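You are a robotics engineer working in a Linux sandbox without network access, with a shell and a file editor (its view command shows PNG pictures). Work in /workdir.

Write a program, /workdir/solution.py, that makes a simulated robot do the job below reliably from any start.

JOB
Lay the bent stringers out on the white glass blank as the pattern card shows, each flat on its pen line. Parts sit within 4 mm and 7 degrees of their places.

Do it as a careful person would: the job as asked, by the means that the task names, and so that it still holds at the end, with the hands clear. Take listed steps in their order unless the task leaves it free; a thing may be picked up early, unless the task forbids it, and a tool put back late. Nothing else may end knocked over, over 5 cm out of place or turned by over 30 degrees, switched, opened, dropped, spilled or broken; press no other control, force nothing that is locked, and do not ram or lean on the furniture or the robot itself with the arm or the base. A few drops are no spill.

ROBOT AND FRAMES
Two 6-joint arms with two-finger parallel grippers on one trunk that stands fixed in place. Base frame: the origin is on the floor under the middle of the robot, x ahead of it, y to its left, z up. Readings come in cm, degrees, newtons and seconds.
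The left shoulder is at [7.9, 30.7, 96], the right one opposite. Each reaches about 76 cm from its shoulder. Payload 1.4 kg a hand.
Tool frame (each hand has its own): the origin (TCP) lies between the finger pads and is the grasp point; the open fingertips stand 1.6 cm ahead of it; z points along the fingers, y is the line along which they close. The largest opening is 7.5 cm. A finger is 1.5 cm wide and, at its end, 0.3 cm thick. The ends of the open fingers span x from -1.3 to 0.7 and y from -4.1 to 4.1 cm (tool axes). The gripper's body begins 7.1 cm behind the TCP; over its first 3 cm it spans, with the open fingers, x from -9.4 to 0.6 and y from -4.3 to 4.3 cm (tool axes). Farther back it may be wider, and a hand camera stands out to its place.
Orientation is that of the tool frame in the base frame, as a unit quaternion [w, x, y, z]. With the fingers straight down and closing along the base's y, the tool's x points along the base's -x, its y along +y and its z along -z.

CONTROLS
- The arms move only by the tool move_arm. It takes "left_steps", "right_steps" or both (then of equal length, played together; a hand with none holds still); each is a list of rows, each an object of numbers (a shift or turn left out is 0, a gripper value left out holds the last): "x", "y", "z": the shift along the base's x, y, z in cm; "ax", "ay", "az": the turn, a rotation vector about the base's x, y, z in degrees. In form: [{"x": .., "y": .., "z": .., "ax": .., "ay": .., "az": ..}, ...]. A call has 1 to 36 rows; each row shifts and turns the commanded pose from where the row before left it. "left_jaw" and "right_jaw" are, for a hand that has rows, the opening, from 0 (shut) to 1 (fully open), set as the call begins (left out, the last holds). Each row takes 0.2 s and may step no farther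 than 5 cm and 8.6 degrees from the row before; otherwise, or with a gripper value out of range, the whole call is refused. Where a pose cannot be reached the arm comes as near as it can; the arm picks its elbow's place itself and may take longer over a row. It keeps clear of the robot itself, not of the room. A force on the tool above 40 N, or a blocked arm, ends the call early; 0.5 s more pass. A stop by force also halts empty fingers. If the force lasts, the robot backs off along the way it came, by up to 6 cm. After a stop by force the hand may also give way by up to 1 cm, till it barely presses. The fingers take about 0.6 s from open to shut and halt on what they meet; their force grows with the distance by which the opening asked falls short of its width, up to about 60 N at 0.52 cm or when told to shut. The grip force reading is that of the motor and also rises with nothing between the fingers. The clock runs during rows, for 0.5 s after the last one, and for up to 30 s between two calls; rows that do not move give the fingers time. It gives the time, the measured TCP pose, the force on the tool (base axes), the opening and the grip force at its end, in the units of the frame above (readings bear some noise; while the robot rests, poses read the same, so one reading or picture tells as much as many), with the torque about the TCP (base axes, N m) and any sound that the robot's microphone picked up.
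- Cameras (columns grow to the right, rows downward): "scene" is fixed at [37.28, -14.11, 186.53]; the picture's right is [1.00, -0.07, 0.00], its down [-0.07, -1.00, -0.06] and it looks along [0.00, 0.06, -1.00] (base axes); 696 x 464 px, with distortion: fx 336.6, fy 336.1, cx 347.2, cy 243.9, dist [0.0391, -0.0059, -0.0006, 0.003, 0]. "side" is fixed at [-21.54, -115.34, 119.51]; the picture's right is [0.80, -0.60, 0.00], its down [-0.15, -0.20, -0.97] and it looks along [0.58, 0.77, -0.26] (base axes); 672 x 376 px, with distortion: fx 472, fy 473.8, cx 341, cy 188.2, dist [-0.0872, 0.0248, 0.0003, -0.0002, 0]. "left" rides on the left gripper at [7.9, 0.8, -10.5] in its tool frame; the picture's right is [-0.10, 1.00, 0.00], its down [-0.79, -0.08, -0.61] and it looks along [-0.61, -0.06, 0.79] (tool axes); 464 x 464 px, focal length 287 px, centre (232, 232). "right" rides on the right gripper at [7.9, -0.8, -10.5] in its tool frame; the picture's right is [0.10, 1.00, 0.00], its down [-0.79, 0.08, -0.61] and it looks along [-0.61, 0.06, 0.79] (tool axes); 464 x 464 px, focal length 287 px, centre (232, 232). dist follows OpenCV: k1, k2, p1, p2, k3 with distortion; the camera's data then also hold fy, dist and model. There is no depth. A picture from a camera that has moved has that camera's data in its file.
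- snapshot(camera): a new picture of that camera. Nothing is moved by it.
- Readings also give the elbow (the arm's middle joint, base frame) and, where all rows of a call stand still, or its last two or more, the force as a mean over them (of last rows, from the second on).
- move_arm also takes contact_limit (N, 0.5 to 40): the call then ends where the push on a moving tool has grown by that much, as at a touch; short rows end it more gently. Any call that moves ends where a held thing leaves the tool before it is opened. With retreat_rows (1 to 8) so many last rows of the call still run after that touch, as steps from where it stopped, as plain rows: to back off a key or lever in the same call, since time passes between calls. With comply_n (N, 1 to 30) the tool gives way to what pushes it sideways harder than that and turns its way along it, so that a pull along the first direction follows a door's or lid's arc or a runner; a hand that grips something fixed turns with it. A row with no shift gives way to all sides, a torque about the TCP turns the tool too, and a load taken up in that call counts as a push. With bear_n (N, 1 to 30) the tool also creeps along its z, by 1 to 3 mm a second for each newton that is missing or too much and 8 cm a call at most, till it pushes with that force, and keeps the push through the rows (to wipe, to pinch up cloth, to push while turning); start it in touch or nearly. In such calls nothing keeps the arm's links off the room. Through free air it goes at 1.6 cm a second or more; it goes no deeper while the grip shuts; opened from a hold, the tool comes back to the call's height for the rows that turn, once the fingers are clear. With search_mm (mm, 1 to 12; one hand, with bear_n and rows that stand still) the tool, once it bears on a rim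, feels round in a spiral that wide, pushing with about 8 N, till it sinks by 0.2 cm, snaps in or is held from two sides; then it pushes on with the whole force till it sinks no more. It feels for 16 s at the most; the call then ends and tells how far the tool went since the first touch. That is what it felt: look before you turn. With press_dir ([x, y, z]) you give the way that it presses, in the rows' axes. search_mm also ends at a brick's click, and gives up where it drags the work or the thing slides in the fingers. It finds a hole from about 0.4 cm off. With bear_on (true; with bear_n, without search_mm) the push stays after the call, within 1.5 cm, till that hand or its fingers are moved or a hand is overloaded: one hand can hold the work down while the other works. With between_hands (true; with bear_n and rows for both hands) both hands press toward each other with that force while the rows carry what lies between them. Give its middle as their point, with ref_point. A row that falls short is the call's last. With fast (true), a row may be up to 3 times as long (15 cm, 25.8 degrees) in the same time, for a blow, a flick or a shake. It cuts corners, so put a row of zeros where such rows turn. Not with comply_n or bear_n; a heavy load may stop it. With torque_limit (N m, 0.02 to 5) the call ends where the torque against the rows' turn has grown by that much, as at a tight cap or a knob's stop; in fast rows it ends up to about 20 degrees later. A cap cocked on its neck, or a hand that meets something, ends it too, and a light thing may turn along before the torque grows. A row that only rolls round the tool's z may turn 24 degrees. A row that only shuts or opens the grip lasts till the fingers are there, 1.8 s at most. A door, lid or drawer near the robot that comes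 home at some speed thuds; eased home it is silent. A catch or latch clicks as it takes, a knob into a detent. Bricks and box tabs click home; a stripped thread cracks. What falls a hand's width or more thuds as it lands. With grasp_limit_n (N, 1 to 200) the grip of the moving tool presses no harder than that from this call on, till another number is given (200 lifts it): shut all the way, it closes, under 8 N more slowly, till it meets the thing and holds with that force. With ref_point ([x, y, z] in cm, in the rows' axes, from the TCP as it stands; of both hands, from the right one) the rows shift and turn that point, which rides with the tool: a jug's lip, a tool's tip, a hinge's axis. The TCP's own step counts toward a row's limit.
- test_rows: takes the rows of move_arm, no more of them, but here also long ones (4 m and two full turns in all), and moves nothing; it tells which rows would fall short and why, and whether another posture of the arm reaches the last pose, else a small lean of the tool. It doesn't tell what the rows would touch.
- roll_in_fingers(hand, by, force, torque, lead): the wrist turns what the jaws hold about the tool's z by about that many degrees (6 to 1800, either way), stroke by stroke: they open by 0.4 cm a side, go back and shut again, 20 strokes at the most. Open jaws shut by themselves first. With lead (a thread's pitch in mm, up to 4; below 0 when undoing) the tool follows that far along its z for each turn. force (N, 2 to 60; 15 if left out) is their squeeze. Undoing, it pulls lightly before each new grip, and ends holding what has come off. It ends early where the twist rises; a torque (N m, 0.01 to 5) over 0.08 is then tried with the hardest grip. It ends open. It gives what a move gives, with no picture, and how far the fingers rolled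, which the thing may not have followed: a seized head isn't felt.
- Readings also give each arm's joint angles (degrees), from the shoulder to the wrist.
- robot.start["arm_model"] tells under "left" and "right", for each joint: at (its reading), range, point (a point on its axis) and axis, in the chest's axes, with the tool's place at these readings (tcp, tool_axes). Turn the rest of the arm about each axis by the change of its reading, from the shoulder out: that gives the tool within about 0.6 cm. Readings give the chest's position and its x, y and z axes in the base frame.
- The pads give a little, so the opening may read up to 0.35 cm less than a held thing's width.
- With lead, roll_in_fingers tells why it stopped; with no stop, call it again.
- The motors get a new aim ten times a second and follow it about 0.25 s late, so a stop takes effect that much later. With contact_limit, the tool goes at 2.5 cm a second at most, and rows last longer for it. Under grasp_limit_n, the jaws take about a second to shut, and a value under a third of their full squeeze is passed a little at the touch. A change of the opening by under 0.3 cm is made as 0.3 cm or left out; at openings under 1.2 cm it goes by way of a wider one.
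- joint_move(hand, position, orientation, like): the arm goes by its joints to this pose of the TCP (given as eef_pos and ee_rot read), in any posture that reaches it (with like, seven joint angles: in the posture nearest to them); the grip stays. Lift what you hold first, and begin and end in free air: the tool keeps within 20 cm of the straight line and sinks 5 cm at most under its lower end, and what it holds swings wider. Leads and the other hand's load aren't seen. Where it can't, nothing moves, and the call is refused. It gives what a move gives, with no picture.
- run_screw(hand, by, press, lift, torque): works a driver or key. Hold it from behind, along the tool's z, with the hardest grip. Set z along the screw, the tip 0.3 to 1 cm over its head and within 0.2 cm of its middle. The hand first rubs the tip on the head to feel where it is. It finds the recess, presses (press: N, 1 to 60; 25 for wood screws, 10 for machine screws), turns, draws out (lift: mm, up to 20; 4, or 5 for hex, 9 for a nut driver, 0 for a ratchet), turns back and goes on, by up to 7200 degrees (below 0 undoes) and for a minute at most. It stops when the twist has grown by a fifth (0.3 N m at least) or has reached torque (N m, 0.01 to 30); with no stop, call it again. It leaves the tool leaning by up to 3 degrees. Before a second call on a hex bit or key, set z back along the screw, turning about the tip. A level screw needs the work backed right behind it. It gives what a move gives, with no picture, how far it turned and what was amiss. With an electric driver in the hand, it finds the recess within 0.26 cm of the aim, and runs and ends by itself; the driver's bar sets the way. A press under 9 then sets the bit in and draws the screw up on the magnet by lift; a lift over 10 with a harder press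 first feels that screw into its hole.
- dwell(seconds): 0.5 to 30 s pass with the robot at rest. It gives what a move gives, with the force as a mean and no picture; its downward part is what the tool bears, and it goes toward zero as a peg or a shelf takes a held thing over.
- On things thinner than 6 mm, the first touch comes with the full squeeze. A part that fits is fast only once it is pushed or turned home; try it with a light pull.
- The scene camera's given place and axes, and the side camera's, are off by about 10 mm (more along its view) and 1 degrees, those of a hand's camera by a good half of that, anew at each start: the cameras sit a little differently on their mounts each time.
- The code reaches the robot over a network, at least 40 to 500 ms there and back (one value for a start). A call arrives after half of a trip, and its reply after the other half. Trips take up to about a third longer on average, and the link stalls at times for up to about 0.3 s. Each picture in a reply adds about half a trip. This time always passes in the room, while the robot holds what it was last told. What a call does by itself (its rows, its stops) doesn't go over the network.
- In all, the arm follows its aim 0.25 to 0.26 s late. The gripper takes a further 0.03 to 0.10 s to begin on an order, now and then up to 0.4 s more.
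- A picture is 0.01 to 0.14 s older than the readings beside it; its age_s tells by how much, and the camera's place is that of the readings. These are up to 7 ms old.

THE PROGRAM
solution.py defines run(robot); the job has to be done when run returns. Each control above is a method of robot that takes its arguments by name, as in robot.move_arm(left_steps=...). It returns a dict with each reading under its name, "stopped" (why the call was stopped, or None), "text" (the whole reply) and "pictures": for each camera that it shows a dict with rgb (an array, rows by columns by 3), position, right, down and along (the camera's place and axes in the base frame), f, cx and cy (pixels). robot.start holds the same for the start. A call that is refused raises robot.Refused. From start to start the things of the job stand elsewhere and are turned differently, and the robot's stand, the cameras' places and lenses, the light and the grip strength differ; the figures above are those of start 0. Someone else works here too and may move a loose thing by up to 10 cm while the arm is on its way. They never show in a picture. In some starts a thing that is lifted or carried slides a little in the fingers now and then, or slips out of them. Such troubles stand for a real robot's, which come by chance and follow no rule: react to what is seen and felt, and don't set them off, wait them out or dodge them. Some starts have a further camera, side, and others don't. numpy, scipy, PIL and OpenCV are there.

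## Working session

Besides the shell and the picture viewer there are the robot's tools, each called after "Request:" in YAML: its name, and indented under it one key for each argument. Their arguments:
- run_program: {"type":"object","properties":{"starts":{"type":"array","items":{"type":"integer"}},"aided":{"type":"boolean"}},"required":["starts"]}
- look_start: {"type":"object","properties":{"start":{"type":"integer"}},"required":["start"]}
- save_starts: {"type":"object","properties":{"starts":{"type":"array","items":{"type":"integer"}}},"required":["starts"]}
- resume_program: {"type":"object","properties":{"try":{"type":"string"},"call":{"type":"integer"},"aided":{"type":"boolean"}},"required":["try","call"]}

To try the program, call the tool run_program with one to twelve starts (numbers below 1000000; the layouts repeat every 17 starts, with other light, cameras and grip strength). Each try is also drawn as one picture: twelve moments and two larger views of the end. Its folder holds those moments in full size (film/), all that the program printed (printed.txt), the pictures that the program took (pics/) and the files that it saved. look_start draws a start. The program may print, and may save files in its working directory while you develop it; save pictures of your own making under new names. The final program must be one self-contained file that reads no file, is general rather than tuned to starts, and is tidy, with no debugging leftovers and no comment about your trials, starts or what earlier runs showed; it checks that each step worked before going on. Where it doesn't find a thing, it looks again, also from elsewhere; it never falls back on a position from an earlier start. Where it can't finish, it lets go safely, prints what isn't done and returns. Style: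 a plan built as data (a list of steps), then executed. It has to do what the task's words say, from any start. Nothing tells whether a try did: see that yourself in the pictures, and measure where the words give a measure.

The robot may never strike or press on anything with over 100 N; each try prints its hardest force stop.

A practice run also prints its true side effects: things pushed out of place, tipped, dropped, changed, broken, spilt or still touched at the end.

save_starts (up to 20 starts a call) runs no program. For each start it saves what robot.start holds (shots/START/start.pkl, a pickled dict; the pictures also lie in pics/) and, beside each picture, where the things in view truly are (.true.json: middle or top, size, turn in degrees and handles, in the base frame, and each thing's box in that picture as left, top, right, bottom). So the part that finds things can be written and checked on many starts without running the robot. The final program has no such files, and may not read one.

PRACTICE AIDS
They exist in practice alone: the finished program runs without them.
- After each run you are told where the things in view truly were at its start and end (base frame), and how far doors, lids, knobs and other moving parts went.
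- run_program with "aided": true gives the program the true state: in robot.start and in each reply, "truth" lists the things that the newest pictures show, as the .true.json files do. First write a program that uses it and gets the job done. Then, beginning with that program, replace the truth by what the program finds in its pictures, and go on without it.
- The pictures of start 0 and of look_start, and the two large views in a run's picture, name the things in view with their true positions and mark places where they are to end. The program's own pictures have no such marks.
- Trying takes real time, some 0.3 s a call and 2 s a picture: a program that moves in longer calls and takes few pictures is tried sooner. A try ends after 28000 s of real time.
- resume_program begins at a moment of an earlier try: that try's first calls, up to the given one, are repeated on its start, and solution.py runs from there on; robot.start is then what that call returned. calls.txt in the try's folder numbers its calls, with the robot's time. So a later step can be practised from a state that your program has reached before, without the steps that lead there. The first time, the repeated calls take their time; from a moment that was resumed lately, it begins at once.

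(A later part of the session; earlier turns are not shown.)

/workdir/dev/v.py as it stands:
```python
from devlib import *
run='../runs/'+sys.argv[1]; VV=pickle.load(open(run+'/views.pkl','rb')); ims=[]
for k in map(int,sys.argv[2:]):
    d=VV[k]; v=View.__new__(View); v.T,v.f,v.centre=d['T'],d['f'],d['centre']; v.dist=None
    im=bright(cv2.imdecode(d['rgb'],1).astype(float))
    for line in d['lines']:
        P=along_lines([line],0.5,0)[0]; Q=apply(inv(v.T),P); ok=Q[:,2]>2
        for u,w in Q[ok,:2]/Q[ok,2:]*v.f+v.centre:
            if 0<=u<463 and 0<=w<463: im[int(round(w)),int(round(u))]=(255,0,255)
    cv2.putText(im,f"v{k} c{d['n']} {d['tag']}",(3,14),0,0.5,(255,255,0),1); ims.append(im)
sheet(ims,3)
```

Request:
run_program:
  starts: [18,19,25,27,32,17,23,28]

```text
start 18: the program ran to its end; ended at 1700 s after 782 calls; force stops 9, the hardest at 40 N; side effects: none; picture: runs/019_start18/film.png
truly, at the start (base frame, cm): white glass blank middle [45.6, -1.1, 74.6], turned 5.0 degrees; long corner stringer middle [53.3, 31.8, 75.4], turned 53.0 degrees; long corner stringer middle [57.1, 12.6, 74.3], turned -3.0 degrees; long corner stringer middle [51.5, 26.0, 75.6], turned 28.0 degrees; long corner stringer middle [56.0, 36.4, 75.8], turned -36.0 degrees; hook stringer middle [43.8, 22.8, 75.8], turned -81.0 degrees; hook stringer middle [51.7, 24.0, 75.8], turned -81.0 degrees; short corner stringer middle [50.1, -43.3, 74.1], turned -171.0 degrees; short corner stringer middle [53.7, -22.9, 75.8], turned -55.0 degrees; square loop stringer middle [59.4, -5.1, 74.6], turned 48.0 degrees; square loop stringer middle [49.6, -19.8, 75.8], turned 86.0 degrees; zigzag stringer middle [47.5, -33.6, 75.8], turned -100.0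 degrees; zigzag stringer middle [52.3, -34.4, 75.8], turned -100.0 degrees; ribbed cooling slab middle [48.5, 30.5, 74.8], turned -81.0 degrees; ribbed cooling slab middle [44.9, -28.1, 74.8], turned -100.0 degrees; pattern card middle [71.6, 1.7, 88.3], turned -91.0 degrees
truly, at the end (base frame, cm): white glass blank middle [45.7, 0.7, 74.6], turned 2.0 degrees; long corner stringer middle [52.4, 7.7, 74.9], turned 3.0 degrees; long corner stringer middle [53.1, -5.9, 74.9], turned -88.0 degrees; long corner stringer middle [38.4, 7.4, 75.1], turned 92.0 degrees; long corner stringer middle [39.1, -6.6, 75.1], turned -177.0 degrees; hook stringer middle [44.8, -0.2, 75.0], turned -88.0 degrees; hook stringer middle [46.4, 1.7, 75.0], turned 92.0 degrees; short corner stringer middle [37.7, -7.7, 75.1], turned -178.0 degrees; short corner stringer middle [37.2, 8.5, 75.1], turned 92.0 degrees; square loop stringer middle [45.4, 8.8, 75.0], turned 92.0 degrees; square loop stringer middle [46.0, -7.4, 75.0], turned -88.0 degrees; zigzag stringer middle [38.5, 0.3, 75.1], turned -178.0 degrees; zigzag stringer middle [52.9, 0.8, 74.9], turned 2.0 degrees; short candle middle [15.5, -74.0, 77.9], turned -90.0 degrees; ribbed cooling slab middle [44.9, -28.1, 74.8], turned -100.0 degrees; ribbed cooling slab middle [48.5, 30.5, 74.8], turned -81.0 degrees
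Trouble: the arm stopped: stopped in row 14 (left hand): the force on the tool passed its limit at 40 N (the readings are from after the stop); the commanded pose is now the measured one
Trouble: the arm stopped: stopped in row 13 (left hand): the force on the tool passed its limit at 40 N (the readings are from after the stop); the commanded pose is now the measured one
Trouble: the arm stopped: stopped in row 12 (left hand): the force on the tool passed its limit at 40 N (the readings are from after the stop); the commanded pose is now the measured one
Not done: fetch stringers from under the blank
Trouble: the arm stopped: stopped in row 12 (left hand): the force on the tool passed its limit at 40 N (the readings are from after the stop); the commanded pose is now the measured one
Trouble: the arm stopped: stopped in row 11 (left hand): the force on the tool passed its limit at 40 N (the readings are from after the stop); the commanded pose is now the measured one
Trouble: the arm stopped: stopped in row 12 (left hand): the force on the tool passed its limit at 40 N (the readings are from after the stop); the commanded pose is now the measured one
Not done: fetch stringers from under the blank
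Trouble: the arm stopped: stopped in row 12 (left hand): the force on the tool passed its limit at 40 N (the readings are from after the stop); the commanded pose is now the measured one
Trouble: the arm stopped: stopped in row 12 (left hand): the force on the tool passed its limit at 40 N (the readings are from after the stop); the commanded pose is now the measured one
Trouble: the arm stopped: stopped in row 11 (left hand): the force on the tool passed its limit at 40 N (the readings are from after the stop); the commanded pose is now the measured one
Not done: fetch stringers from under the blank
Not done: a red line has no stringer on it
Not done: a red line has no stringer on it

start 19: the program ran to its end; ended at 1658 s after 842 calls; force stops 0; side effects: none; picture: runs/019_start19/film.png
truly, at the start (base frame, cm): white glass blank middle [49.2, 0.0, 74.6], turned -5.0 degrees; long corner stringer middle [56.7, 32.3, 75.8], turned 177.0 degrees; long corner stringer middle [53.4, 39.4, 75.0], turned 134.0 degrees; long corner stringer middle [59.0, 30.4, 75.8], turned -52.0 degrees; hook stringer middle [43.6, 20.6, 75.8], turned -97.0 degrees; hook stringer middle [51.6, 19.6, 75.8], turned -97.0 degrees; short corner stringer middle [35.6, -24.1, 75.1], turned 6.0 degrees; short corner stringer middle [41.4, -32.2, 75.4], turned -92.0 degrees; short corner stringer middle [54.5, -27.3, 75.8], turned -55.0 degrees; square loop stringer middle [53.4, -15.2, 74.3], turned -157.0 degrees; square loop stringer middle [57.4, -14.8, 74.4], turned -176.0 degrees; zigzag stringer middle [48.4, -38.0, 75.8], turned -100.0 degrees; zigzag stringer middle [53.1, -38.8, 75.8], turned -100.0 degrees; ribbed cooling slab middle [45.8,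 -32.5, 74.8], turned -100.0 degrees; ribbed cooling slab middle [50.2, 26.8, 74.8], turned -97.0 degrees; short candle middle [15.5, -79.0, 77.9], turned -90.0 degrees
truly, at the end (base frame, cm): white glass blank middle [48.8, 0.4, 74.5], turned -4.0 degrees; long corner stringer middle [55.4, -7.1, 74.9], turned -95.0 degrees; long corner stringer middle [41.4, -6.0, 74.9], turned 176.0 degrees; long corner stringer middle [42.4, 7.8, 74.9], turned 86.0 degrees; long corner stringer middle [56.1, 6.8, 74.9], turned -4.0 degrees; hook stringer middle [49.6, 1.3, 74.9], turned 86.0 degrees; hook stringer middle [48.0, -0.4, 74.9], turned -93.0 degrees; short corner stringer middle [57.4, 8.1, 74.9], turned -4.0 degrees; short corner stringer middle [56.5, -8.2, 74.9], turned -94.0 degrees; short corner stringer middle [40.1, -7.0, 74.9], turned 176.0 degrees; short corner stringer middle [41.1, 9.2, 74.9], turned 86.0 degrees; square loop stringer middle [49.3, 8.5, 74.9], turned 86.0 degrees; square loop stringer middle [48.1, -7.7, 74.9], turned -94.0 degrees; zigzag stringer middle [41.6, 0.9, 74.9], turned 176.0 degrees; zigzag stringer middle [55.9, 0.0, 74.9], turned -3.0 degrees; matchbox middle [43.0, 65.0, 74.9], turned -20.0 degrees
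Trouble: the fingers do not hold the black stringer; they are 0.00 cm apart
Trouble: the blank is not where it was
Trouble: the blank is not where it was

start 25: the program ran to its end; ended at 1787 s after 805 calls; force stops 11, the hardest at 44 N; side effects: none; picture: runs/019_start25/film.png
truly, at the start (base frame, cm): white glass blank middle [32.2, -12.6, 74.8], turned -64.0 degrees; long corner stringer middle [37.9, 6.1, 75.0], turned 63.0 degrees; long corner stringer middle [37.9, 3.1, 74.7], turned 170.0 degrees; long corner stringer middle [40.8, 20.7, 75.8], turned -45.0 degrees; hook stringer middle [26.7, 9.1, 75.8], turned -90.0 degrees; hook stringer middle [34.7, 9.1, 75.8], turned -90.0 degrees; short corner stringer middle [26.6, -50.1, 75.1], turned -28.0 degrees; short corner stringer middle [40.6, -40.1, 76.0], turned -47.0 degrees; short corner stringer middle [38.9, -35.8, 75.8], turned -28.0 degrees; square loop stringer middle [28.9, -52.0, 75.5], turned -69.0 degrees; zigzag stringer middle [38.2, -48.1, 75.8], turned -73.0 degrees; zigzag stringer middle [42.8, -46.7, 75.8], turned -73.0 degrees; ribbed cooling slab middle [32.5, 16.0, 74.8], turned -90.0 degrees; ribbed cooling slab middle [33.4, -44.3, 74.8], turned -73.0 degrees; pattern card middle [56.7, -12.5, 88.3], turned -90.0 degrees
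truly, at the end (base frame, cm): white glass blank middle [32.2, -12.6, 74.8], turned -64.0 degrees; long corner stringer middle [41.5, -15.9, 75.4], turned -65.0 degrees; long corner stringer middle [29.1, -22.0, 75.1], turned -154.0 degrees; long corner stringer middle [35.3, -3.3, 75.3], turned 26.0 degrees; hook stringer middle [33.4, -13.0, 75.2], turned 26.0 degrees; hook stringer middle [31.2, -12.3, 75.2], turned -154.0 degrees; short corner stringer middle [28.6, -23.5, 75.1], turned -153.0 degrees; short corner stringer middle [35.9, -1.7, 75.3], turned 27.0 degrees; short corner stringer middle [43.3, -16.5, 75.4], turned -64.0 degrees; square loop stringer middle [39.5, -9.1, 75.3], turned 26.0 degrees; zigzag stringer middle [29.0, -6.0, 75.1], turned 116.0 degrees; zigzag stringer middle [35.3, -19.1, 75.2], turned -64.0 degrees; matchbox middle [28.0, 55.0, 74.9], turned -20.0 degrees; ribbed cooling slab middle [33.4, -44.3, 74.8], turned -73.0 degrees; yellow pane middle [19.0, 67.5, 80.2], turned -180.0 degrees; blue pane middle [19.0, 71.5, 80.2], turned -180.0 degrees
e force on the tool passed its limit at 40 N (the readings are from after the stop); the commanded pose is now the measured one
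Trouble: the blank is not where it was
Trouble: the black stringer is not where it was
Trouble: the black stringer is not where it was
Trouble: the right arm fell short
Trouble: the arm stopped: stopped in row 1 (right hand): the force on the tool passed its limit at 40 N (the readings are from after the stop); the commanded pose is now the measured one
Trouble: the arm stopped: stopped in row 8 (left hand): the force on the tool passed its limit at 43 N (the readings are from after the stop); the commanded pose is now the measured one
Trouble: the arm stopped: stopped in row 8 (left hand): the force on the tool passed its limit at 43 N (the readings are from after the stop); the commanded pose is now the measured one
Trouble: the arm stopped: stopped in row 9 (left hand): the force on the tool passed its limit at 41 N (the readings are from after the stop); the commanded pose is now the measured one
Not done: fetch stringers from under the blank
Trouble: the right arm fell short
Trouble: the arm stopped: stopped in row 7 (left hand): the force on the tool passed its limit at 42 N (the readings are from after the stop); the commanded pose is now the measured one
Trouble: the arm stopped: stopped in row 7 (left hand): the force on the tool passed its limit at 42 N (the readings are from after the stop); the commanded pose is now the measured one
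Trouble: the arm stopped: stopped in row 7 (left hand): the force on the tool passed its limit at 42 N (the readings are from after the stop); the commanded pose is now the measured one
Not done: fetch stringers from under the blank
Trouble: the right arm fell short
Trouble: the arm stopped: stopped in row 8 (left hand): the force on the tool passed its limit at 44 N (the readings are from after the stop); the commanded pose is now the measured one
Trouble: the arm stopped: stopped in row 7 (left hand): the force on the tool passed its limit at 42 N (the readings are from after the stop); the commanded pose is now the measured one
Trouble: the arm stopped: stopped in row 7 (left hand): the force on the tool passed its limit at 43 N (the readings are from after the stop); the commanded pose is now the measured one
Not done: fetch stringers from under the blank
Not done: a black line has no stringer on it
Not done: a red line has no stringer on it
Not done: a green line has no stringer on it

start 27: the program ran to its end; ended at 1610 s after 909 calls; force stops 9, the hardest at 42 N; side effects: none; picture: runs/019_start27/film.png
truly, at the start (base frame, cm): white glass blank middle [42.8, -11.5, 74.7], turned -18.0 degrees; long corner stringer middle [47.2, 2.3, 74.2], turned 2.0 degrees; long corner stringer middle [46.3, -5.4, 75.2], turned 151.0 degrees; long corner stringer middle [37.9, 6.4, 74.1], turned 40.0 degrees; long corner stringer middle [53.2, 21.9, 75.8], turned -47.0 degrees; hook stringer middle [38.8, 10.7, 75.8], turned -91.0 degrees; hook stringer middle [46.8, 10.5, 75.8], turned -91.0 degrees; short corner stringer middle [52.8, -57.1, 74.1], turned -108.0 degrees; short corner stringer middle [39.6, -29.0, 74.9], turned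 119.0 degrees; short corner stringer middle [34.3, -22.6, 74.2], turned 11.0 degrees; short corner stringer middle [51.1, -33.2, 75.8], turned -47.0 degrees; square loop stringer middle [31.6, -49.9, 74.6], turned -140.0 degrees; zigzag stringer middle [46.6, -44.7, 75.8], turned -92.0 degrees; zigzag stringer middle [51.4, -44.8, 75.8], turned -92.0 degrees; ribbed cooling slab middle [43.2, -39.6, 74.8], turned -92.0 degrees; matchbox middle [43.0, 55.0, 74.9], turned -20.0 degrees
truly, at the end (base frame, cm): white glass blank middle [42.8, -11.8, 74.5], turned -18.0 degrees; long corner stringer middle [51.7, -7.4, 74.9], turned -18.0 degrees; long corner stringer middle [34.1, -16.3, 74.9], turned 161.0 degrees; long corner stringer middle [47.4, -20.6, 74.9], turned -108.0 degrees; long corner stringer middle [38.3, -3.4, 74.9], turned 72.0 degrees; hook stringer middle [41.7, -12.5, 74.9], turned -108.0 degrees; hook stringer middle [43.9, -11.1, 74.9], turned 72.0 degrees; short corner stringer middle [53.0, -6.6, 74.9], turned -16.0 degrees; short corner stringer middle [32.4, -16.9, 74.9], turned 162.0 degrees; short corner stringer middle [37.7, -1.8, 74.9], turned 71.0 degrees; short corner stringer middle [48.1, -22.0, 74.9], turned -108.0 degrees; square loop stringer middle [40.3, -19.6, 74.9], turned -108.0 degrees; square loop stringer middle [45.3, -4.3, 74.9], turned 72.0 degrees; zigzag stringer middle [49.6, -14.0, 74.9], turned -18.0 degrees; zigzag stringer middle [36.0, -9.7, 74.9], turned 162.0 degrees; yellow pane middle [34.0, 67.5, 80.2], turned -180.0 degrees
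Trouble: the black stringer is not where it was
Trouble: the arm stopped: stopped in row 12 (right hand): the force on the tool passed its limit at 41 N (the readings are from after the stop); the commanded pose is now the measured one
Trouble: the arm stopped: stopped in row 11 (right hand): the force on the tool passed its limit at 42 N (the readings are from after the stop); the commanded pose is now the measured one
Trouble: the arm stopped: stopped in row 11 (right hand): the force on the tool passed its limit at 42 N (the readings are from after the stop); the commanded pose is now the measured one
Not done: fetch stringers from under the blank
Trouble: the black stringer is not where it was
Trouble: the arm stopped: stopped in row 11 (right hand): the force on the tool passed its limit at 42 N (the readings are from after the stop); the commanded pose is now the measured one
Trouble: the arm stopped: stopped in row 10 (right hand): the force on the tool passed its limit at 41 N (the readings are from after the stop); the commanded pose is now the measured one
Trouble: the arm stopped: stopped in row 11 (right hand): the force on the tool passed its limit at 42 N (the readings are from after the stop); the commanded pose is now the measured one
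Not done: fetch stringers from under the blank
Trouble: the arm stopped: stopped in row 12 (right hand): the force on the tool passed its limit at 42 N (the readings are from after the stop); the commanded pose is now the measured one
Trouble: the arm stopped: stopped in row 13 (right hand): the force on the tool passed its limit at 41 N (the readings are from after the stop); the commanded pose is now the measured one
Trouble: the arm stopped: stopped in row 11 (right hand): the force on the tool passed its limit at 42 N (the readings are from after the stop); the commanded pose is now the measured one
Not done: put the blank back
Trouble: the black stringer is not where it was
Trouble: the right arm fell short
Not done: a red line has no stringer on it
Not done: a black line has no stringer on it
Not done: a red line has no stringer on it

start 32: the program ran to its end; ended at 1020 s after 584 calls; force stops 0; side effects: none; picture: runs/019_start32/film.png
truly, at the start (base frame, cm): white glass blank middle [28.6, -16.6, 74.5], turned -92.0 degrees; long corner stringer middle [19.4, 13.7, 74.7], turned -59.0 degrees; long corner stringer middle [43.2, -9.8, 74.8], turned 27.0 degrees; long corner stringer middle [26.8, -22.1, 74.9], turned -105.0 degrees; long corner stringer middle [38.4, 21.3, 75.8], turned -32.0 degrees; hook stringer middle [27.1, 6.9, 75.8], turned -77.0 degrees; hook stringer middle [34.9, 8.7, 75.8], turned -77.0 degrees; short corner stringer middle [23.8, -59.1, 75.1], turned -131.0 degrees; short corner stringer middle [20.8, -39.4, 74.1], turned -96.0 degrees; short corner stringer middle [44.7, -53.6, 74.1], turned 175.0 degrees; short corner stringer middle [38.9, -44.7, 75.8], turned -50.0 degrees; square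 loop stringer middle [32.8, -22.6, 74.9], turned -175.0 degrees; square loop stringer middle [41.6, -49.0, 75.4], turned -14.0 degrees; zigzag stringer middle [33.8, -55.9, 75.8], turned -95.0 degrees; zigzag stringer middle [38.6, -56.3, 75.8], turned -95.0 degrees; ribbed cooling slab middle [31.3, 14.9, 74.8], turned -77.0 degrees
truly, at the end (base frame, cm): white glass blank middle [28.6, -16.6, 74.5], turned -92.0 degrees; long corner stringer middle [35.3, -23.8, 74.9], turned -91.0 degrees; long corner stringer middle [35.8, -9.8, 74.9], turned -2.0 degrees; long corner stringer middle [21.5, -23.4, 74.9], turned 179.0 degrees; long corner stringer middle [21.8, -9.3, 74.9], turned 87.0 degrees; hook stringer middle [27.7, -15.7, 74.9], turned 179.0 degrees; hook stringer middle [29.6, -17.4, 74.9], turned 0.0 degrees; short corner stringer middle [20.2, -24.4, 74.9], turned 178.0 degrees; short corner stringer middle [37.1, -8.7, 74.9], turned -1.0 degrees; short corner stringer middle [36.6, -25.1, 74.9], turned -92.0 degrees; short corner stringer middle [20.6, -8.2, 74.9], turned 88.0 degrees; square loop stringer middle [20.5, -16.4, 74.9], turned 178.0 degrees; square loop stringer middle [36.6, -16.9, 74.9], turned -2.0 degrees; zigzag stringer middle [28.4, -23.7, 74.9], turned -92.0 degrees; zigzag stringer middle [28.8, -9.4, 74.9], turned 87.0 degrees; matchbox middle [28.0, 50.0, 74.9], turned -20.0 degrees
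Trouble: the left arm fell short
Trouble: the left arm fell short
Trouble: the right arm fell short
Trouble: the blank is not where it was
Trouble: the blank is not where it was
Trouble: the blank is not where it was
Trouble: the fingers do not hold the orange stringer; they are 0.58 cm apart
Trouble: the blank is not where it was
Trouble: the black stringer is not where it was

start 17: the program ran to its end; ended at 2124 s after 1266 calls; force stops 2, the hardest at 40 N; side effects: none; picture: runs/019_start17/film.png
truly, at the start (base frame, cm): white glass blank middle [46.6, -11.2, 74.5], turned 168.0 degrees; long corner stringer middle [40.3, 14.1, 75.8], turned 152.0 degrees; long corner stringer middle [36.9, 15.8, 75.3], turned 2.0 degrees; long corner stringer middle [65.5, 16.4, 74.1], turned -91.0 degrees; long corner stringer middle [54.9, 21.6, 75.8], turned -40.0 degrees; hook stringer middle [41.8, 8.9, 75.8], turned -85.0 degrees; hook stringer middle [49.7, 9.5, 75.8], turned -85.0 degrees; short corner stringer middle [53.4, -39.0, 75.9], turned 149.0 degrees; short corner stringer middle [50.1, -46.2, 75.1], turned -160.0 degrees; short corner stringer middle [52.3, -46.4, 75.6], turned -117.0 degrees; short corner stringer middle [56.8, -40.2, 75.8], turned -62.0 degrees; square loop stringer middle [53.8, -22.9, 74.9], turned 54.0 degrees; square loop stringer middle [49.1, -37.6, 75.8], turned 134.0 degrees; zigzag stringer middle [49.4, -50.0, 75.8], turned -107.0 degrees; zigzag stringer middle [53.9, -51.4, 75.8], turned -107.0 degrees; matchbox middle [43.0, 55.0, 74.9], turned -20.0 degrees
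truly, at the end (base frame, cm): white glass blank middle [46.9, -11.3, 74.5], turned 169.0 degrees; long corner stringer middle [41.3, -3.1, 74.9], turned 79.0 degrees; long corner stringer middle [55.1, -5.8, 74.9], turned -11.0 degrees; long corner stringer middle [38.7, -16.5, 74.9], turned 169.0 degrees; long corner stringer middle [52.4, -19.4, 74.9], turned -101.0 degrees; hook stringer middle [47.8, -10.5, 74.9], turned 79.0 degrees; hook stringer middle [45.9, -12.0, 74.9], turned -101.0 degrees; short corner stringer middle [53.3, -21.0, 74.9], turned -101.0 degrees; short corner stringer middle [40.5, -1.4, 74.9], turned 79.0 degrees; short corner stringer middle [37.3, -17.5, 74.9], turned 169.0 degrees; short corner stringer middle [56.6, -4.6, 74.9], turned -11.0 degrees; square loop stringer middle [48.5, -3.2, 74.9], turned 79.0 degrees; square loop stringer middle [45.4, -19.0, 74.9], turned -101.0 degrees; zigzag stringer middle [39.7, -9.8, 74.9], turned 165.0 degrees; zigzag stringer middle [53.9, -12.7, 74.9], turned -12.0 degrees; yellow pane middle [34.0, 67.5, 80.2], turned -180.0 degrees
Trouble: the fingers do not hold the green stringer; they are 0.00 cm apart
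Trouble: the fingers do not hold the red stringer; they are 0.91 cm apart
Trouble: the fingers do not hold the green stringer; they are 0.00 cm apart
Trouble: the fingers do not hold the red stringer; they are 0.00 cm apart
Trouble: the blue stringer is not where it was
Trouble: the red stringer is not where it was
Trouble: the blank is not where it was
Trouble: the blank is not where it was
Trouble: the blank is not where it was
Trouble: the fingers do not hold the red stringer; they are 0.03 cm apart
Trouble: the blank is not where it was
Trouble: the fingers do not hold the orange stringer; they are 0.38 cm apart
Trouble: the black stringer is not where it was
Trouble: the arm stopped: stopped in row 14 (left hand): the force on the tool passed its limit at 40 N (the readings are from after the stop); the commanded pose is now the measured one
Trouble: the arm stopped: stopped in row 13 (left hand): the force on the tool passed its limit at 40 N (the readings are from after the stop); the commanded pose is now the measured one
Trouble: the fingers do not hold the blue stringer; they are 0.00 cm apart

start 23: the program ran to its end; ended at 1191 s after 669 calls; force stops 0; side effects: none; picture: runs/019_start23/film.png
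truly, at the start (base frame, cm): white glass blank middle [48.5, -2.5, 74.5], turned -90.0 degrees; long corner stringer middle [58.9, 36.3, 75.3], turned -95.0 degrees; long corner stringer middle [34.2, 36.6, 74.1], turned -110.0 degrees; long corner stringer middle [55.8, 33.0, 75.7], turned 142.0 degrees; long corner stringer middle [54.8, 30.7, 75.8], turned -49.0 degrees; hook stringer middle [39.9, 20.2, 75.8], turned -94.0 degrees; hook stringer middle [47.8, 19.6, 75.8], turned -94.0 degrees; short corner stringer middle [45.1, -29.8, 75.7], turned -88.0 degrees; short corner stringer middle [61.3, -37.7, 74.1], turned -3.0 degrees; short corner stringer middle [33.1, -20.3, 74.1], turned -118.0 degrees; short corner stringer middle [56.4, -24.8, 75.8], turned -48.0 degrees; square loop stringer middle [61.9, -35.4, 74.1], turned 71.0 degrees; square loop stringer middle [60.3, 1.3, 74.7], turned 19.0 degrees; zigzag stringer middle [51.6, -36.1, 75.8], turned -93.0 degrees; zigzag stringer middle [56.4, -36.4, 75.8], turned -93.0 degrees; ribbed cooling slab middle [48.4, -30.9, 74.8], turned -93.0 degrees
truly, at the end (base frame, cm): white glass blank middle [48.5, -2.5, 74.5], turned -90.0 degrees; long corner stringer middle [41.5, 4.5, 74.9], turned 90.0 degrees; long corner stringer middle [55.3, 4.4, 74.9], turned -1.0 degrees; long corner stringer middle [41.5, -9.4, 74.9], turned -180.0 degrees; long corner stringer middle [55.6, -9.4, 74.9], turned -90.0 degrees; hook stringer middle [47.7, -1.7, 74.9], turned 180.0 degrees; hook stringer middle [49.3, -3.3, 74.9], turned 0.0 degrees; short corner stringer middle [56.8, -10.7, 74.9], turned -89.0 degrees; short corner stringer middle [56.6, 5.7, 74.9], turned 0.0 degrees; short corner stringer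 middle [40.3, -10.7, 74.9], turned 179.0 degrees; short corner stringer middle [40.3, 5.6, 74.9], turned 90.0 degrees; square loop stringer middle [40.4, -2.3, 74.9], turned 180.0 degrees; square loop stringer middle [56.4, -2.4, 74.9], turned 1.0 degrees; zigzag stringer middle [48.5, 4.7, 74.9], turned 89.0 degrees; zigzag stringer middle [48.6, -9.8, 74.9], turned -90.0 degrees; matchbox middle [43.0, 65.0, 74.9], turned -20.0 degrees
Trouble: the fingers do not hold the green stringer; they are 0.00 cm apart
Trouble: the fingers do not hold the red stringer; they are 0.90 cm apart
Trouble: the fingers do not hold the black stringer; they are 1.22 cm apart
Trouble: the blank is not where it was
Trouble: the blank is not where it was
Trouble: the black stringer is not where it was
Trouble: the fingers do not hold the red stringer; they are 1.48 cm apart
Trouble: the black stringer is not where it was
Trouble: the fingers do not hold the black stringer; they are 0.00 cm apart
Trouble: the fingers do not hold the black stringer; they are 0.00 cm apart

start 28: the program ran to its end; ended at 1067 s after 568 calls; force stops 1, the hardest at 40 N; side effects: none; picture: runs/019_start28/film.png
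truly, at the start (base frame, cm): white glass blank middle [47.6, -5.9, 74.5], turned 174.0 degrees; long corner stringer middle [41.4, 7.8, 75.0], turned 76.0 degrees; long corner stringer middle [57.9, 32.1, 75.1], turned 2.0 degrees; long corner stringer middle [55.4, 33.7, 74.6], turned 111.0 degrees; long corner stringer middle [60.0, 24.4, 75.8], turned -47.0 degrees; hook stringer middle [45.4, 13.4, 75.8], turned -92.0 degrees; hook stringer middle [53.4, 13.1, 75.8], turned -92.0 degrees; short corner stringer middle [32.9, -38.9, 74.1], turned -103.0 degrees; short corner stringer middle [54.8, -10.6, 74.9], turned -46.0 degrees; short corner stringer middle [59.1, -26.2, 74.1], turned -161.0 degrees; short corner stringer middle [57.6, -31.4, 75.8], turned -49.0 degrees; square loop stringer middle [51.5, -10.8, 75.0], turned 107.0 degrees; square loop stringer middle [50.2, -45.2, 75.5], turned -97.0 degrees; zigzag stringer middle [52.6, -42.7, 75.8], turned -94.0 degrees; zigzag stringer middle [57.4, -43.0, 75.8], turned -94.0 degrees; ribbed cooling slab middle [49.5, -37.5, 74.8], turned -94.0 degrees
truly, at the end (base frame, cm): white glass blank middle [47.6, -5.9, 74.5], turned 174.0 degrees; long corner stringer middle [40.0, -12.2, 74.9], turned 175.0 degrees; long corner stringer middle [41.4, 1.8, 74.9], turned 84.0 degrees; long corner stringer middle [55.2, 0.2, 74.9], turned -7.0 degrees; long corner stringer middle [53.7, -13.7, 74.9], turned -96.0 degrees; hook stringer middle [48.5, -4.9, 74.9], turned 85.0 degrees; hook stringer middle [46.7, -6.5, 74.9], turned -96.0 degrees; short corner stringer middle [40.2, 3.0, 74.9], turned 84.0 degrees; short corner stringer middle [54.9, -14.8, 74.9], turned -96.0 degrees; short corner stringer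 middle [38.7, -13.1, 74.9], turned 175.0 degrees; short corner stringer middle [56.7, 1.5, 74.9], turned -6.0 degrees; square loop stringer middle [46.8, -13.8, 74.9], turned -96.0 degrees; square loop stringer middle [48.5, 2.3, 74.9], turned 84.0 degrees; zigzag stringer middle [40.5, -5.2, 74.9], turned 174.0 degrees; zigzag stringer middle [54.7, -6.5, 74.9], turned -6.0 degrees; matchbox middle [43.0, 60.0, 74.9], turned -20.0 degrees
Trouble: the fingers do not hold the red stringer; they are 1.26 cm apart
Trouble: the fingers do not hold the orange stringer; they are 0.60 cm apart
Trouble: the fingers do not hold the red stringer; they are 1.35 cm apart
Trouble: the arm stopped: stopped in row 1 (right hand): the force on the tool passed its limit at 40 N (the readings are from after the stop); the commanded pose is now the measured one
```

```bash
cd /workdir/runs; for s in 18 25 27 19 17; do echo == $s; grep -E "\] blank|Trouble: the arm|find_blank|STEP (fetch|put)" 019_start$s/debug.txt | sed 's/array//g; s/the force on the tool.*//' | head -${N:-9} | cut -c1-150; done
```

```text
== 18
[506] STEP fetch stringers from under the blank
[511] blank 0.9 0.8 (([-0.12,  1.07, -0.01]), ([-3.,  2.,  2.])) (([ 0.12, -1.29,  0.32]), ([-2., -1.,  2.]))
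[512] blank 0.9 -0.25 (([-0.16,  1.12,  0.21]), ([-0.,  1.,  6.])) (([ 0.09, -1.27,  0.24]), ([-0., -2.,  6.]))
[513] ## Trouble: the arm stopped: stopped in row 14 (left hand): 
[520] blank 0.9 0.8 (([-0.31,  0.57, -0.19]), ([-1.,  0.,  1.])) (([ 0.  , -0.83,  0.09]), ([-0., -1.,  2.]))
[521] blank 0.9 -0.25 (([-0.35,  0.59,  0.2 ]), ([-6.,  3.,  6.])) (([-0.09, -0.81,  0.24]), ([-3., -4.,  6.]))
[522] ## Trouble: the arm stopped: stopped in row 13 (left hand): 
[529] blank 0.9 0.8 (([-0.25,  0.6 ,  0.04]), ([-1.,  1.,  2.])) (([-0.11, -0.82,  0.1 ]), ([-3., -1.,  2.]))
[530] blank 0.9 -0.25 (([-0.33,  0.62,  0.21]), ([-4.,  2.,  8.])) (([-0.07, -0.76,  0.24]), ([-6., -3.,  6.]))
== 25
[126] ## Trouble: the arm stopped: stopped in row 2 (right hand): 
[203] find_blank [ 32.13 -12.8   75.15] 0.8908383949769397
[465] ## Trouble: the arm stopped: stopped in row 1 (right hand): 
[487] STEP fetch stringers from under the blank
[492] blank 0.9 0.8 (([-0.55,  1.08, -0.39]), ([-1.,  0.,  2.])) (([ 0.34, -1.08,  0.07]), ([ 0., -1.,  1.]))
[493] blank 0.9 -0.25 (([-0.63,  1.12,  0.25]), ([-2.,  8., 14.])) (([ 0.27, -1.06,  0.2 ]), ([-3., -1.,  9.]))
[494] ## Trouble: the arm stopped: stopped in row 8 (left hand): 
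[501] blank 0.9 0.8 (([-0.36,  0.78, -0.11]), ([-1.,  0.,  1.])) (([ 0.14, -0.79, -0.04]), ([-1.,  0.,  1.]))
[502] blank 0.9 -0.25 (([-0.59,  0.81,  0.28]), ([-2.,  7., 11.])) (([ 0.11, -0.69,  0.3 ]), ([-3., -2.,  9.]))
== 27
[402] STEP fetch stringers from under the blank
[407] blank 0.9 0.8 (([0.31, 0.9 , 0.1 ]), ([-1.,  1.,  2.])) (([-0.31, -1.22,  0.09]), ([ 0., -1.,  2.]))
[408] blank 0.9 -0.25 (([0.2 , 1.02, 0.17]), ([0., 0., 5.])) (([-0.43, -1.12,  0.2 ]), ([-2., -3.,  9.]))
[409] ## Trouble: the arm stopped: stopped in row 12 (right hand): 
[417] blank 0.9 0.8 (([0.17, 0.78, 0.04]), ([-5.,  3.,  1.])) (([-0.48, -0.57, -0.17]), ([0., 0., 3.]))
[418] blank 0.9 -0.25 (([0.04, 0.86, 0.11]), ([-6.,  4.,  3.])) (([-0.56, -0.55,  0.3 ]), ([-4., -1.,  8.]))
[419] ## Trouble: the arm stopped: stopped in row 11 (right hand): 
[427] blank 0.9 0.8 (([ 0.14,  0.77, -0.03]), ([-6.,  4.,  2.])) (([-0.52, -0.63, -0.16]), ([ 1., -0.,  1.]))
[428] blank 0.9 -0.25 (([0.14, 0.8 , 0.18]), ([-7.,  5.,  6.])) (([-0.57, -0.56,  0.27]), ([-4., -0.,  9.]))
== 19
[585] STEP fetch stringers from under the blank
[590] blank 0.9 0.8 (([-0.01,  1.26, -0.07]), ([-2.,  1.,  1.])) (([-0.12, -1.34,  0.13]), ([-1.,  0.,  1.]))
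[591] blank 0.9 -0.25 (([-0.06,  1.23,  0.24]), ([-6.,  2.,  6.])) (([-0.13, -1.33,  0.18]), ([ 2., -1.,  5.]))
[592] blank -5.0 -0.25 (([-0.3 , -0.54, -0.42]), ([-5., 20., 21.])) (([ 0.05,  1.81, -0.26]), ([ -5., -16.,  16.]))
[593] blank -5.0 0.0 (([-0.21, -0.66, -2.1 ]), ([ 7., 12., -1.])) (([ 0.11,  1.79, -2.02]), ([  1., -11.,  -2.]))
[594] blank -5.0 0.0 (([-0.26, -1.48, -0.8 ]), ([ 1., 13., -7.])) (([-0.38,  1.02, -0.79]), ([ -2., -12.,  -7.]))
[595] blank -5.0 0.0 (([-0.24, -1.35, -0.58]), ([ 2., 12., -8.])) (([0.09, 1.08, 0.04]), ([ -4., -14.,  -4.]))
[596] blank -5.0 0.0 (([-0.25, -1.13,  0.  ]), ([-4., 16., -3.])) (([-0.03,  1.26,  0.02]), ([  4., -11.,  -5.]))
[597] blank -5.0 0.0 (([-0.33, -1.24, -0.18]), ([-5., 16., -4.])) (([ 0.46,  1.05, -0.  ]), ([  5., -11.,  -5.]))
== 17
[448] find_blank [ 46.76 -11.17  74.84] 0.9013236888134935
[464] find_blank [ 46.53 -11.45  74.86] 0.9011982548335986
[480] find_blank [ 46.77 -11.19  74.87] 0.9002715389394004
[647] STEP fetch stringers from under the blank
[652] blank 0.9 0.8 (([0.1 , 1.05, 0.19]), ([-1., -0.,  3.])) (([-0.25, -1.12, -0.21]), ([-0.,  0.,  1.]))
[653] blank 0.9 -0.25 (([ 0.  ,  1.02, -0.  ]), ([-8.,  5.,  6.])) (([-0.31, -1.06,  0.22]), ([-1., -2.,  4.]))
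[654] blank -5.0 -0.25 (([-0.49, -0.36, -0.83]), ([-8., 22., 28.])) (([-0.33,  0.27, -0.66]), ([ -3., -22.,  29.]))
[655] blank -5.0 0.0 (([-0.41, -0.64, -2.17]), ([ 9., 11.,  3.])) (([ 0.03,  1.81, -1.9 ]), ([  4., -10.,  -1.]))
[656] blank -5.0 0.0 (([-0.56, -1.11, -1.26]), ([ 2., 12., -8.])) (([ 0.07,  1.32, -0.66]), ([ -3., -11.,  -6.]))
```

```bash
cd /workdir/runs && f() { grep -v "hover\|shut\|\] blank" 019_start$1/debug.txt | sed 's/the force on the tool.*//; s/ open .* share/ sh/; s/ t=.*//' | awk -F'[][]' "\$2>=$2 && \$2<=$3" | cut -c1-${4:-130}; }; f 27 64 64 420; f 27 300 909
```

```text
[64] PARTS 14 30 bla[47.8 -5.  75.2]1.00 bla[51.5 21.9 75.8]1.00 gre[ 31.5 -49.9  74.8]1.00 bla[37.7  4.8 74.1]0.78 bla[ 52.  -30.8  74.9]0.74 red[ 33.7 -23.4  74.3]1.00 red[ 50.1 -33.1  75.8]1.00 red[ 40.5 -29.2  75.3]1.00 red[ 52.3 -56.2  74.2]1.00 blu[ 51.2 -44.8  75.8]1.00 blu[ 46.4 -44.7  75.9]1.00 ora[46.3 11.5 75.8]1.00 ora[38.3 11.7 75.9]1.00 bla[46.1  1.1 74.3]0.58
[64] STEP lay the stringers out
[300] PICK v48 red [52.2 -6.4 75.2] ->1 right cost 1.3 sh 0.97 moved 0.07 0.2
[309]    weak [14 65]/[33 66] 1.0
[318]    weak [ 0 47]/[27 50] 1.0
[322]    weak [ 0 50]/[28 55] 1.0
[325]    weak [ 0 46]/[30 46] 1.0
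[330]   laid v54 share 0.97 [0.02 1.44] 9
[332] PICK v55 blue [ 51.2 -44.8  75.8] ->10 right cost 1.6 sh 0.97 moved 0.02 0.3
[346]    weak [12 36]/[42 39] 1.0
[351]   laid v58 share 0.97 [0.01 0.31] 10
[353] PICK v59 black [ 52.1 -30.7  74.9] ->6 right cost 1.7 sh 0.67 moved 0.12 1.6
[353] ## Trouble: the black stringer is not where it was
[361] PARTS 13 4 
[364] PICK v64 orange [46.3 11.5 75.8] ->12 left cost 1.9 sh 0.97 moved 0.03 0.1
[378]    weak [11 52]/[29 53] 1.0
[382]    weak [10 49]/[28 50] 1.0
[386]    weak [13 51]/[29 53] 1.0
[389]    weak [13 52]/[29 52] 1.0
[394]   laid v70 share 0.97 [0.18 0.54] 11
[402] PARTS 13 4 bla[46.2  1.1 74.3]0.59
[402] STEP look again for missing stringers
[402] STEP fetch stringers from under the blank
[409] ## Trouble: the arm stopped: stopped in row 12 (right hand): 
[415]    weak [14 17]/[61 73] 1.0
[419] ## Trouble: the arm stopped: stopped in row 11 (right hand): 
[425]    weak [20 35]/[67 73] 1.0
[429] ## Trouble: the arm stopped: stopped in row 11 (right hand): 
[431] ## Not done: fetch stringers from under the blank
[431] STEP put the blank back
[431] STEP check the pattern
[446]    weak [36 38]/[84 75] 1.0
[446]    weak [46 72]/[82 74] 1.0
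[446] PARTS 14 6 bla[45.9 -1.2 74.4]0.55
[446] CHECK 11 1:0.16/2 2:0.15/0 3:0.15/1 4:0.06/1 5:0.10/0 7:0.16/1 8:0.08/1 9:0.08/0 10:0.04/1 12:0.30/1 13:0.09/0
[448] PICK v87 black [37.8  4.8 74.1] ->6 right cost 0.3 sh 0.97 moved 0.05 0.2
[468]   laid v90 share 0.98 [0.05 0.57] 12
[470] PICK v91 black [46.   0.6 74.3] ->0 right cost 0.8 sh 0.34 moved 0.49 1.5
[470] ## Trouble: the black stringer is not where it was
[479] PARTS 13 4 bla[45.9 -1.1 74.4]0.71
[479] STEP lay the stringers out
[479] STEP look again for missing stringers
[479] STEP fetch stringers from under the blank
[486] ## Trouble: the arm stopped: stopped in row 11 (right hand): 
[496] ## Trouble: the arm stopped: stopped in row 10 (right hand): 
[505] ## Trouble: the arm stopped: stopped in row 11 (right hand): 
[507] ## Not done: fetch stringers from under the blank
[507] STEP put the blank back
[510]    weak [22 12]/[62 49] 1.0
[514] ## Trouble: the arm stopped: stopped in row 12 (right hand): 
[521]    weak [30 55]/[ 55 128] 3.0
[525] ## Trouble: the arm stopped: stopped in row 13 (right hand): 
[532]    weak [ 6 12]/[55 40] 1.0
[535] ## Trouble: the arm stopped: stopped in row 11 (right hand): 
[537] ## Not done: put the blank back
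[537] STEP check the pattern
[552]    weak [15 28]/[41 49] 1.0
[552]    weak [22 24]/[ 69 158] 7.0
[552]    weak [39 46]/[71 58] 7.0
[552]    weak [46 56]/[ 81 134] 3.0
[552]    weak [13 33]/[39 86] 1.0
[552] PARTS 15 6 bla[35.6 -4.3 75.1]0.82 bla[45.  -2.8 74.1]0.68 bla[ 39.  -32.2  77.2]0.60 bla[ 36.5 -29.9  77. ]0.56 bla[ 44.2 -
[552] CHECK 5 1:0.22/2 8:0.24/1 9:0.16/0 12:0.32/1 13:0.07/0
[560] PARTS 14 4 bla[37.6 -9.4 75.3]0.78 bla[45.2 -3.8 74.3]0.71 red[36.7 -7.6 75.2]1.00
[568]    weak [12 65]/[25 90] 1.0
[568]    weak [23 77]/[ 39 111] 1.0
[568] PARTS 15 4 bla[ 45.2 -23.8  75. ]1.00 bla[ 34.2 -20.6  74.8]0.93 red[ 46.2 -25.9  75. ]1.00
[576] PARTS 16 4 bla[37.6 -9.6 75.1]1.00 red[ 32.  -21.6  74.8]1.00 blu[ 34.7 -14.4  75. ]1.00
[578] PICK v126 black [35.5 -5.1 75.1] ->0 right cost 4.7 sh 0.00 moved 0.86 0.9
[578] ## Trouble: the black stringer is not where it was
[586] PARTS 15 4 
[594] PARTS 13 4 
[594] STEP lay the stringers out
[594] STEP look again for missing stringers
[594] STEP fetch stringers from under the blank
[627] find_blank [43.2  13.97 76.3 ] 0.7208116469234118
[627]    weak [ 10 220]/[ 43 266] 1.0
[627]    weak [24 42]/[42 43] 1.0
[627]    weak [29 43]/[51 63] 7.0
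[627]    weak [23 42]/[42 43] 1.0
[627]    weak [30 43]/[51 62] 7.0
[627] PARTS 13 6 
[644] PARTS 14 8 gre[ 45.  -11.3  74.3]1.00
[646] PICK v151 green [ 45.  -11.3  74.3] ->11 right cost 0.6 sh 0.98 moved 0.08 0.3
[664]   laid v154 share 0.98 [0.36 0.26] 13
[665] ## Trouble: the right arm fell short
[668] PICK v155 black [45.2 -3.8 74.2] ->0 left cost 0.8 sh 0.98 moved 0.05 0.3
[685]    weak [18  0]/[31  0] 1.0
[690]   laid v159 share 0.98 [0.19 0.55] 14
[690] STEP put the blank back
[723] find_blank [ 42.7  -12.03  74.8 ] 0.8742963225131393
[723]    weak [ 35 233]/[ 98 270] 1.0
[723]    weak [29  0]/[95  9] 1.0
[723]    weak [34  1]/[ 96 127] 7.0
[723]    weak [37  0]/[94  3] 1.0
[723]    weak [29  2]/[ 94 137] 7.0
[723]    weak [36  0]/[93  4] 1.0
[723]    weak [28  1]/[ 94 131] 7.0
[723]    weak [36  0]/[94  0] 1.0
[723] PARTS 14 6 
[723] STEP check the pattern
[736]    weak [21  0]/[ 82 103] 7.0
[736] PARTS 14 6 bla[ 35.4 -15.5  75. ]1.00 bla[ 46.4 -18.8  74.9]1.00 bla[50.2 -8.  74.9]1.00 bla[38.9 -4.8 75. ]1.00 gre[ 40.3 -
[736] CHECK 0 
[739] PICK v174 orange [ 43.8 -12.2  75. ] ->12 right cost 0.2 sh 0.97 moved 0.35 2.0
[770]    weak [23  6]/[43 55] 1.0
[770]   laid v180 share 0.36 [0.88 0.55] 0
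[778]    weak [25 11]/[53 99] 1.0
[778]    weak [28 43]/[ 51 129] 1.0
[778]    weak [34 31]/[ 66 125] 1.0
[778] PARTS 23 4 bla[39.  -4.7 75. ]0.80 gre[45.2 -4.2 75.1]0.85 bla[ 35.4 -15.5  74.9]0.72 bla[50.2 -8.  74.9]0.71 blu[ 49.4 -14.
[786]    weak [30  5]/[57 36] 1.0
[786] PARTS 23 4 gre[ 40.3 -19.1  74.9]1.00 red[ 33.2 -16.4  75. ]0.87
[794]    weak [18 11]/[38 29] 1.0
[794] PARTS 23 4 bla[ 46.4 -18.9  75. ]1.00 red[ 47.3 -21.   75. ]1.00 gre[ 40.3 -19.1  75. ]0.25
[802] PARTS 22 4 
[804] PICK v197 red [ 47.3 -20.9  75. ] ->7 right cost 0.2 sh 0.97 moved 0.02 0.4
[825]   laid v201 share 0.97 [0.28 0.4 ] 7
[827] PICK v202 green [ 40.3 -19.1  75. ] ->11 right cost 0.2 sh 0.98 moved 0.03 0.3
[844]   laid v205 share 0.98 [0.09 0.22] 8
[846] PICK v206 red [ 47.8 -21.3  74.8] ->7 right cost 0.3 sh 0.97 moved 0.02 0.1
[864]   laid v209 share 0.97 [0.08 0.16] 9
[866] PICK v210 orange [ 44.8 -11.4  75. ] ->12 right cost 0.3 sh 0.97 moved 0.03 0.2
[888]   laid v214 share 0.97 [0.1  0.35] 10
[890] PICK v215 black [ 46.4 -18.9  75. ] ->6 right cost 0.3 sh 0.98 moved 0.05 0.4
[907]   laid v218 share 0.98 [0.1  0.43] 11
[909] END 11 [ 42.73 -11.76  74.82]
[909] ## Not done: a red line has no stringer on it
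[909] ## Not done: a black line has no stringer on it
[909] ## Not done: a red line has no stringer on it
```

```bash
cd /workdir/dev && ls ../runs/019_start27/pics | sort -n | grep png | head -12 | tr '\n' ' '; ls ../runs/019_start27/pics | grep -c png; grep -c snapshot ../runs/019_start27/calls.txt; ls ../runs/019_start27/pics | sort -n | tail -2; head -5 ../runs/019_start27/calls.txt; tail -2 ../runs/019_start27/calls.txt; python3 v.py 019_start27 51 57 66 166 167 168 169 175 180
```

```text
000_left.png 000_right.png 000_scene.png 000_side.png 004_scene.png 007_right.png 009_right.png 012_right.png 014_right.png 017_right.png 019_right.png 022_right.png 254
250
967_right.json
967_right.png
1 2.6 s move_arm
2 5.5 s move_arm
3 5.6 s snapshot
4 11.4 s move_arm
5 11.5 s snapshot
908 1605.1 s move_arm
909 1609.7 s move_arm
```

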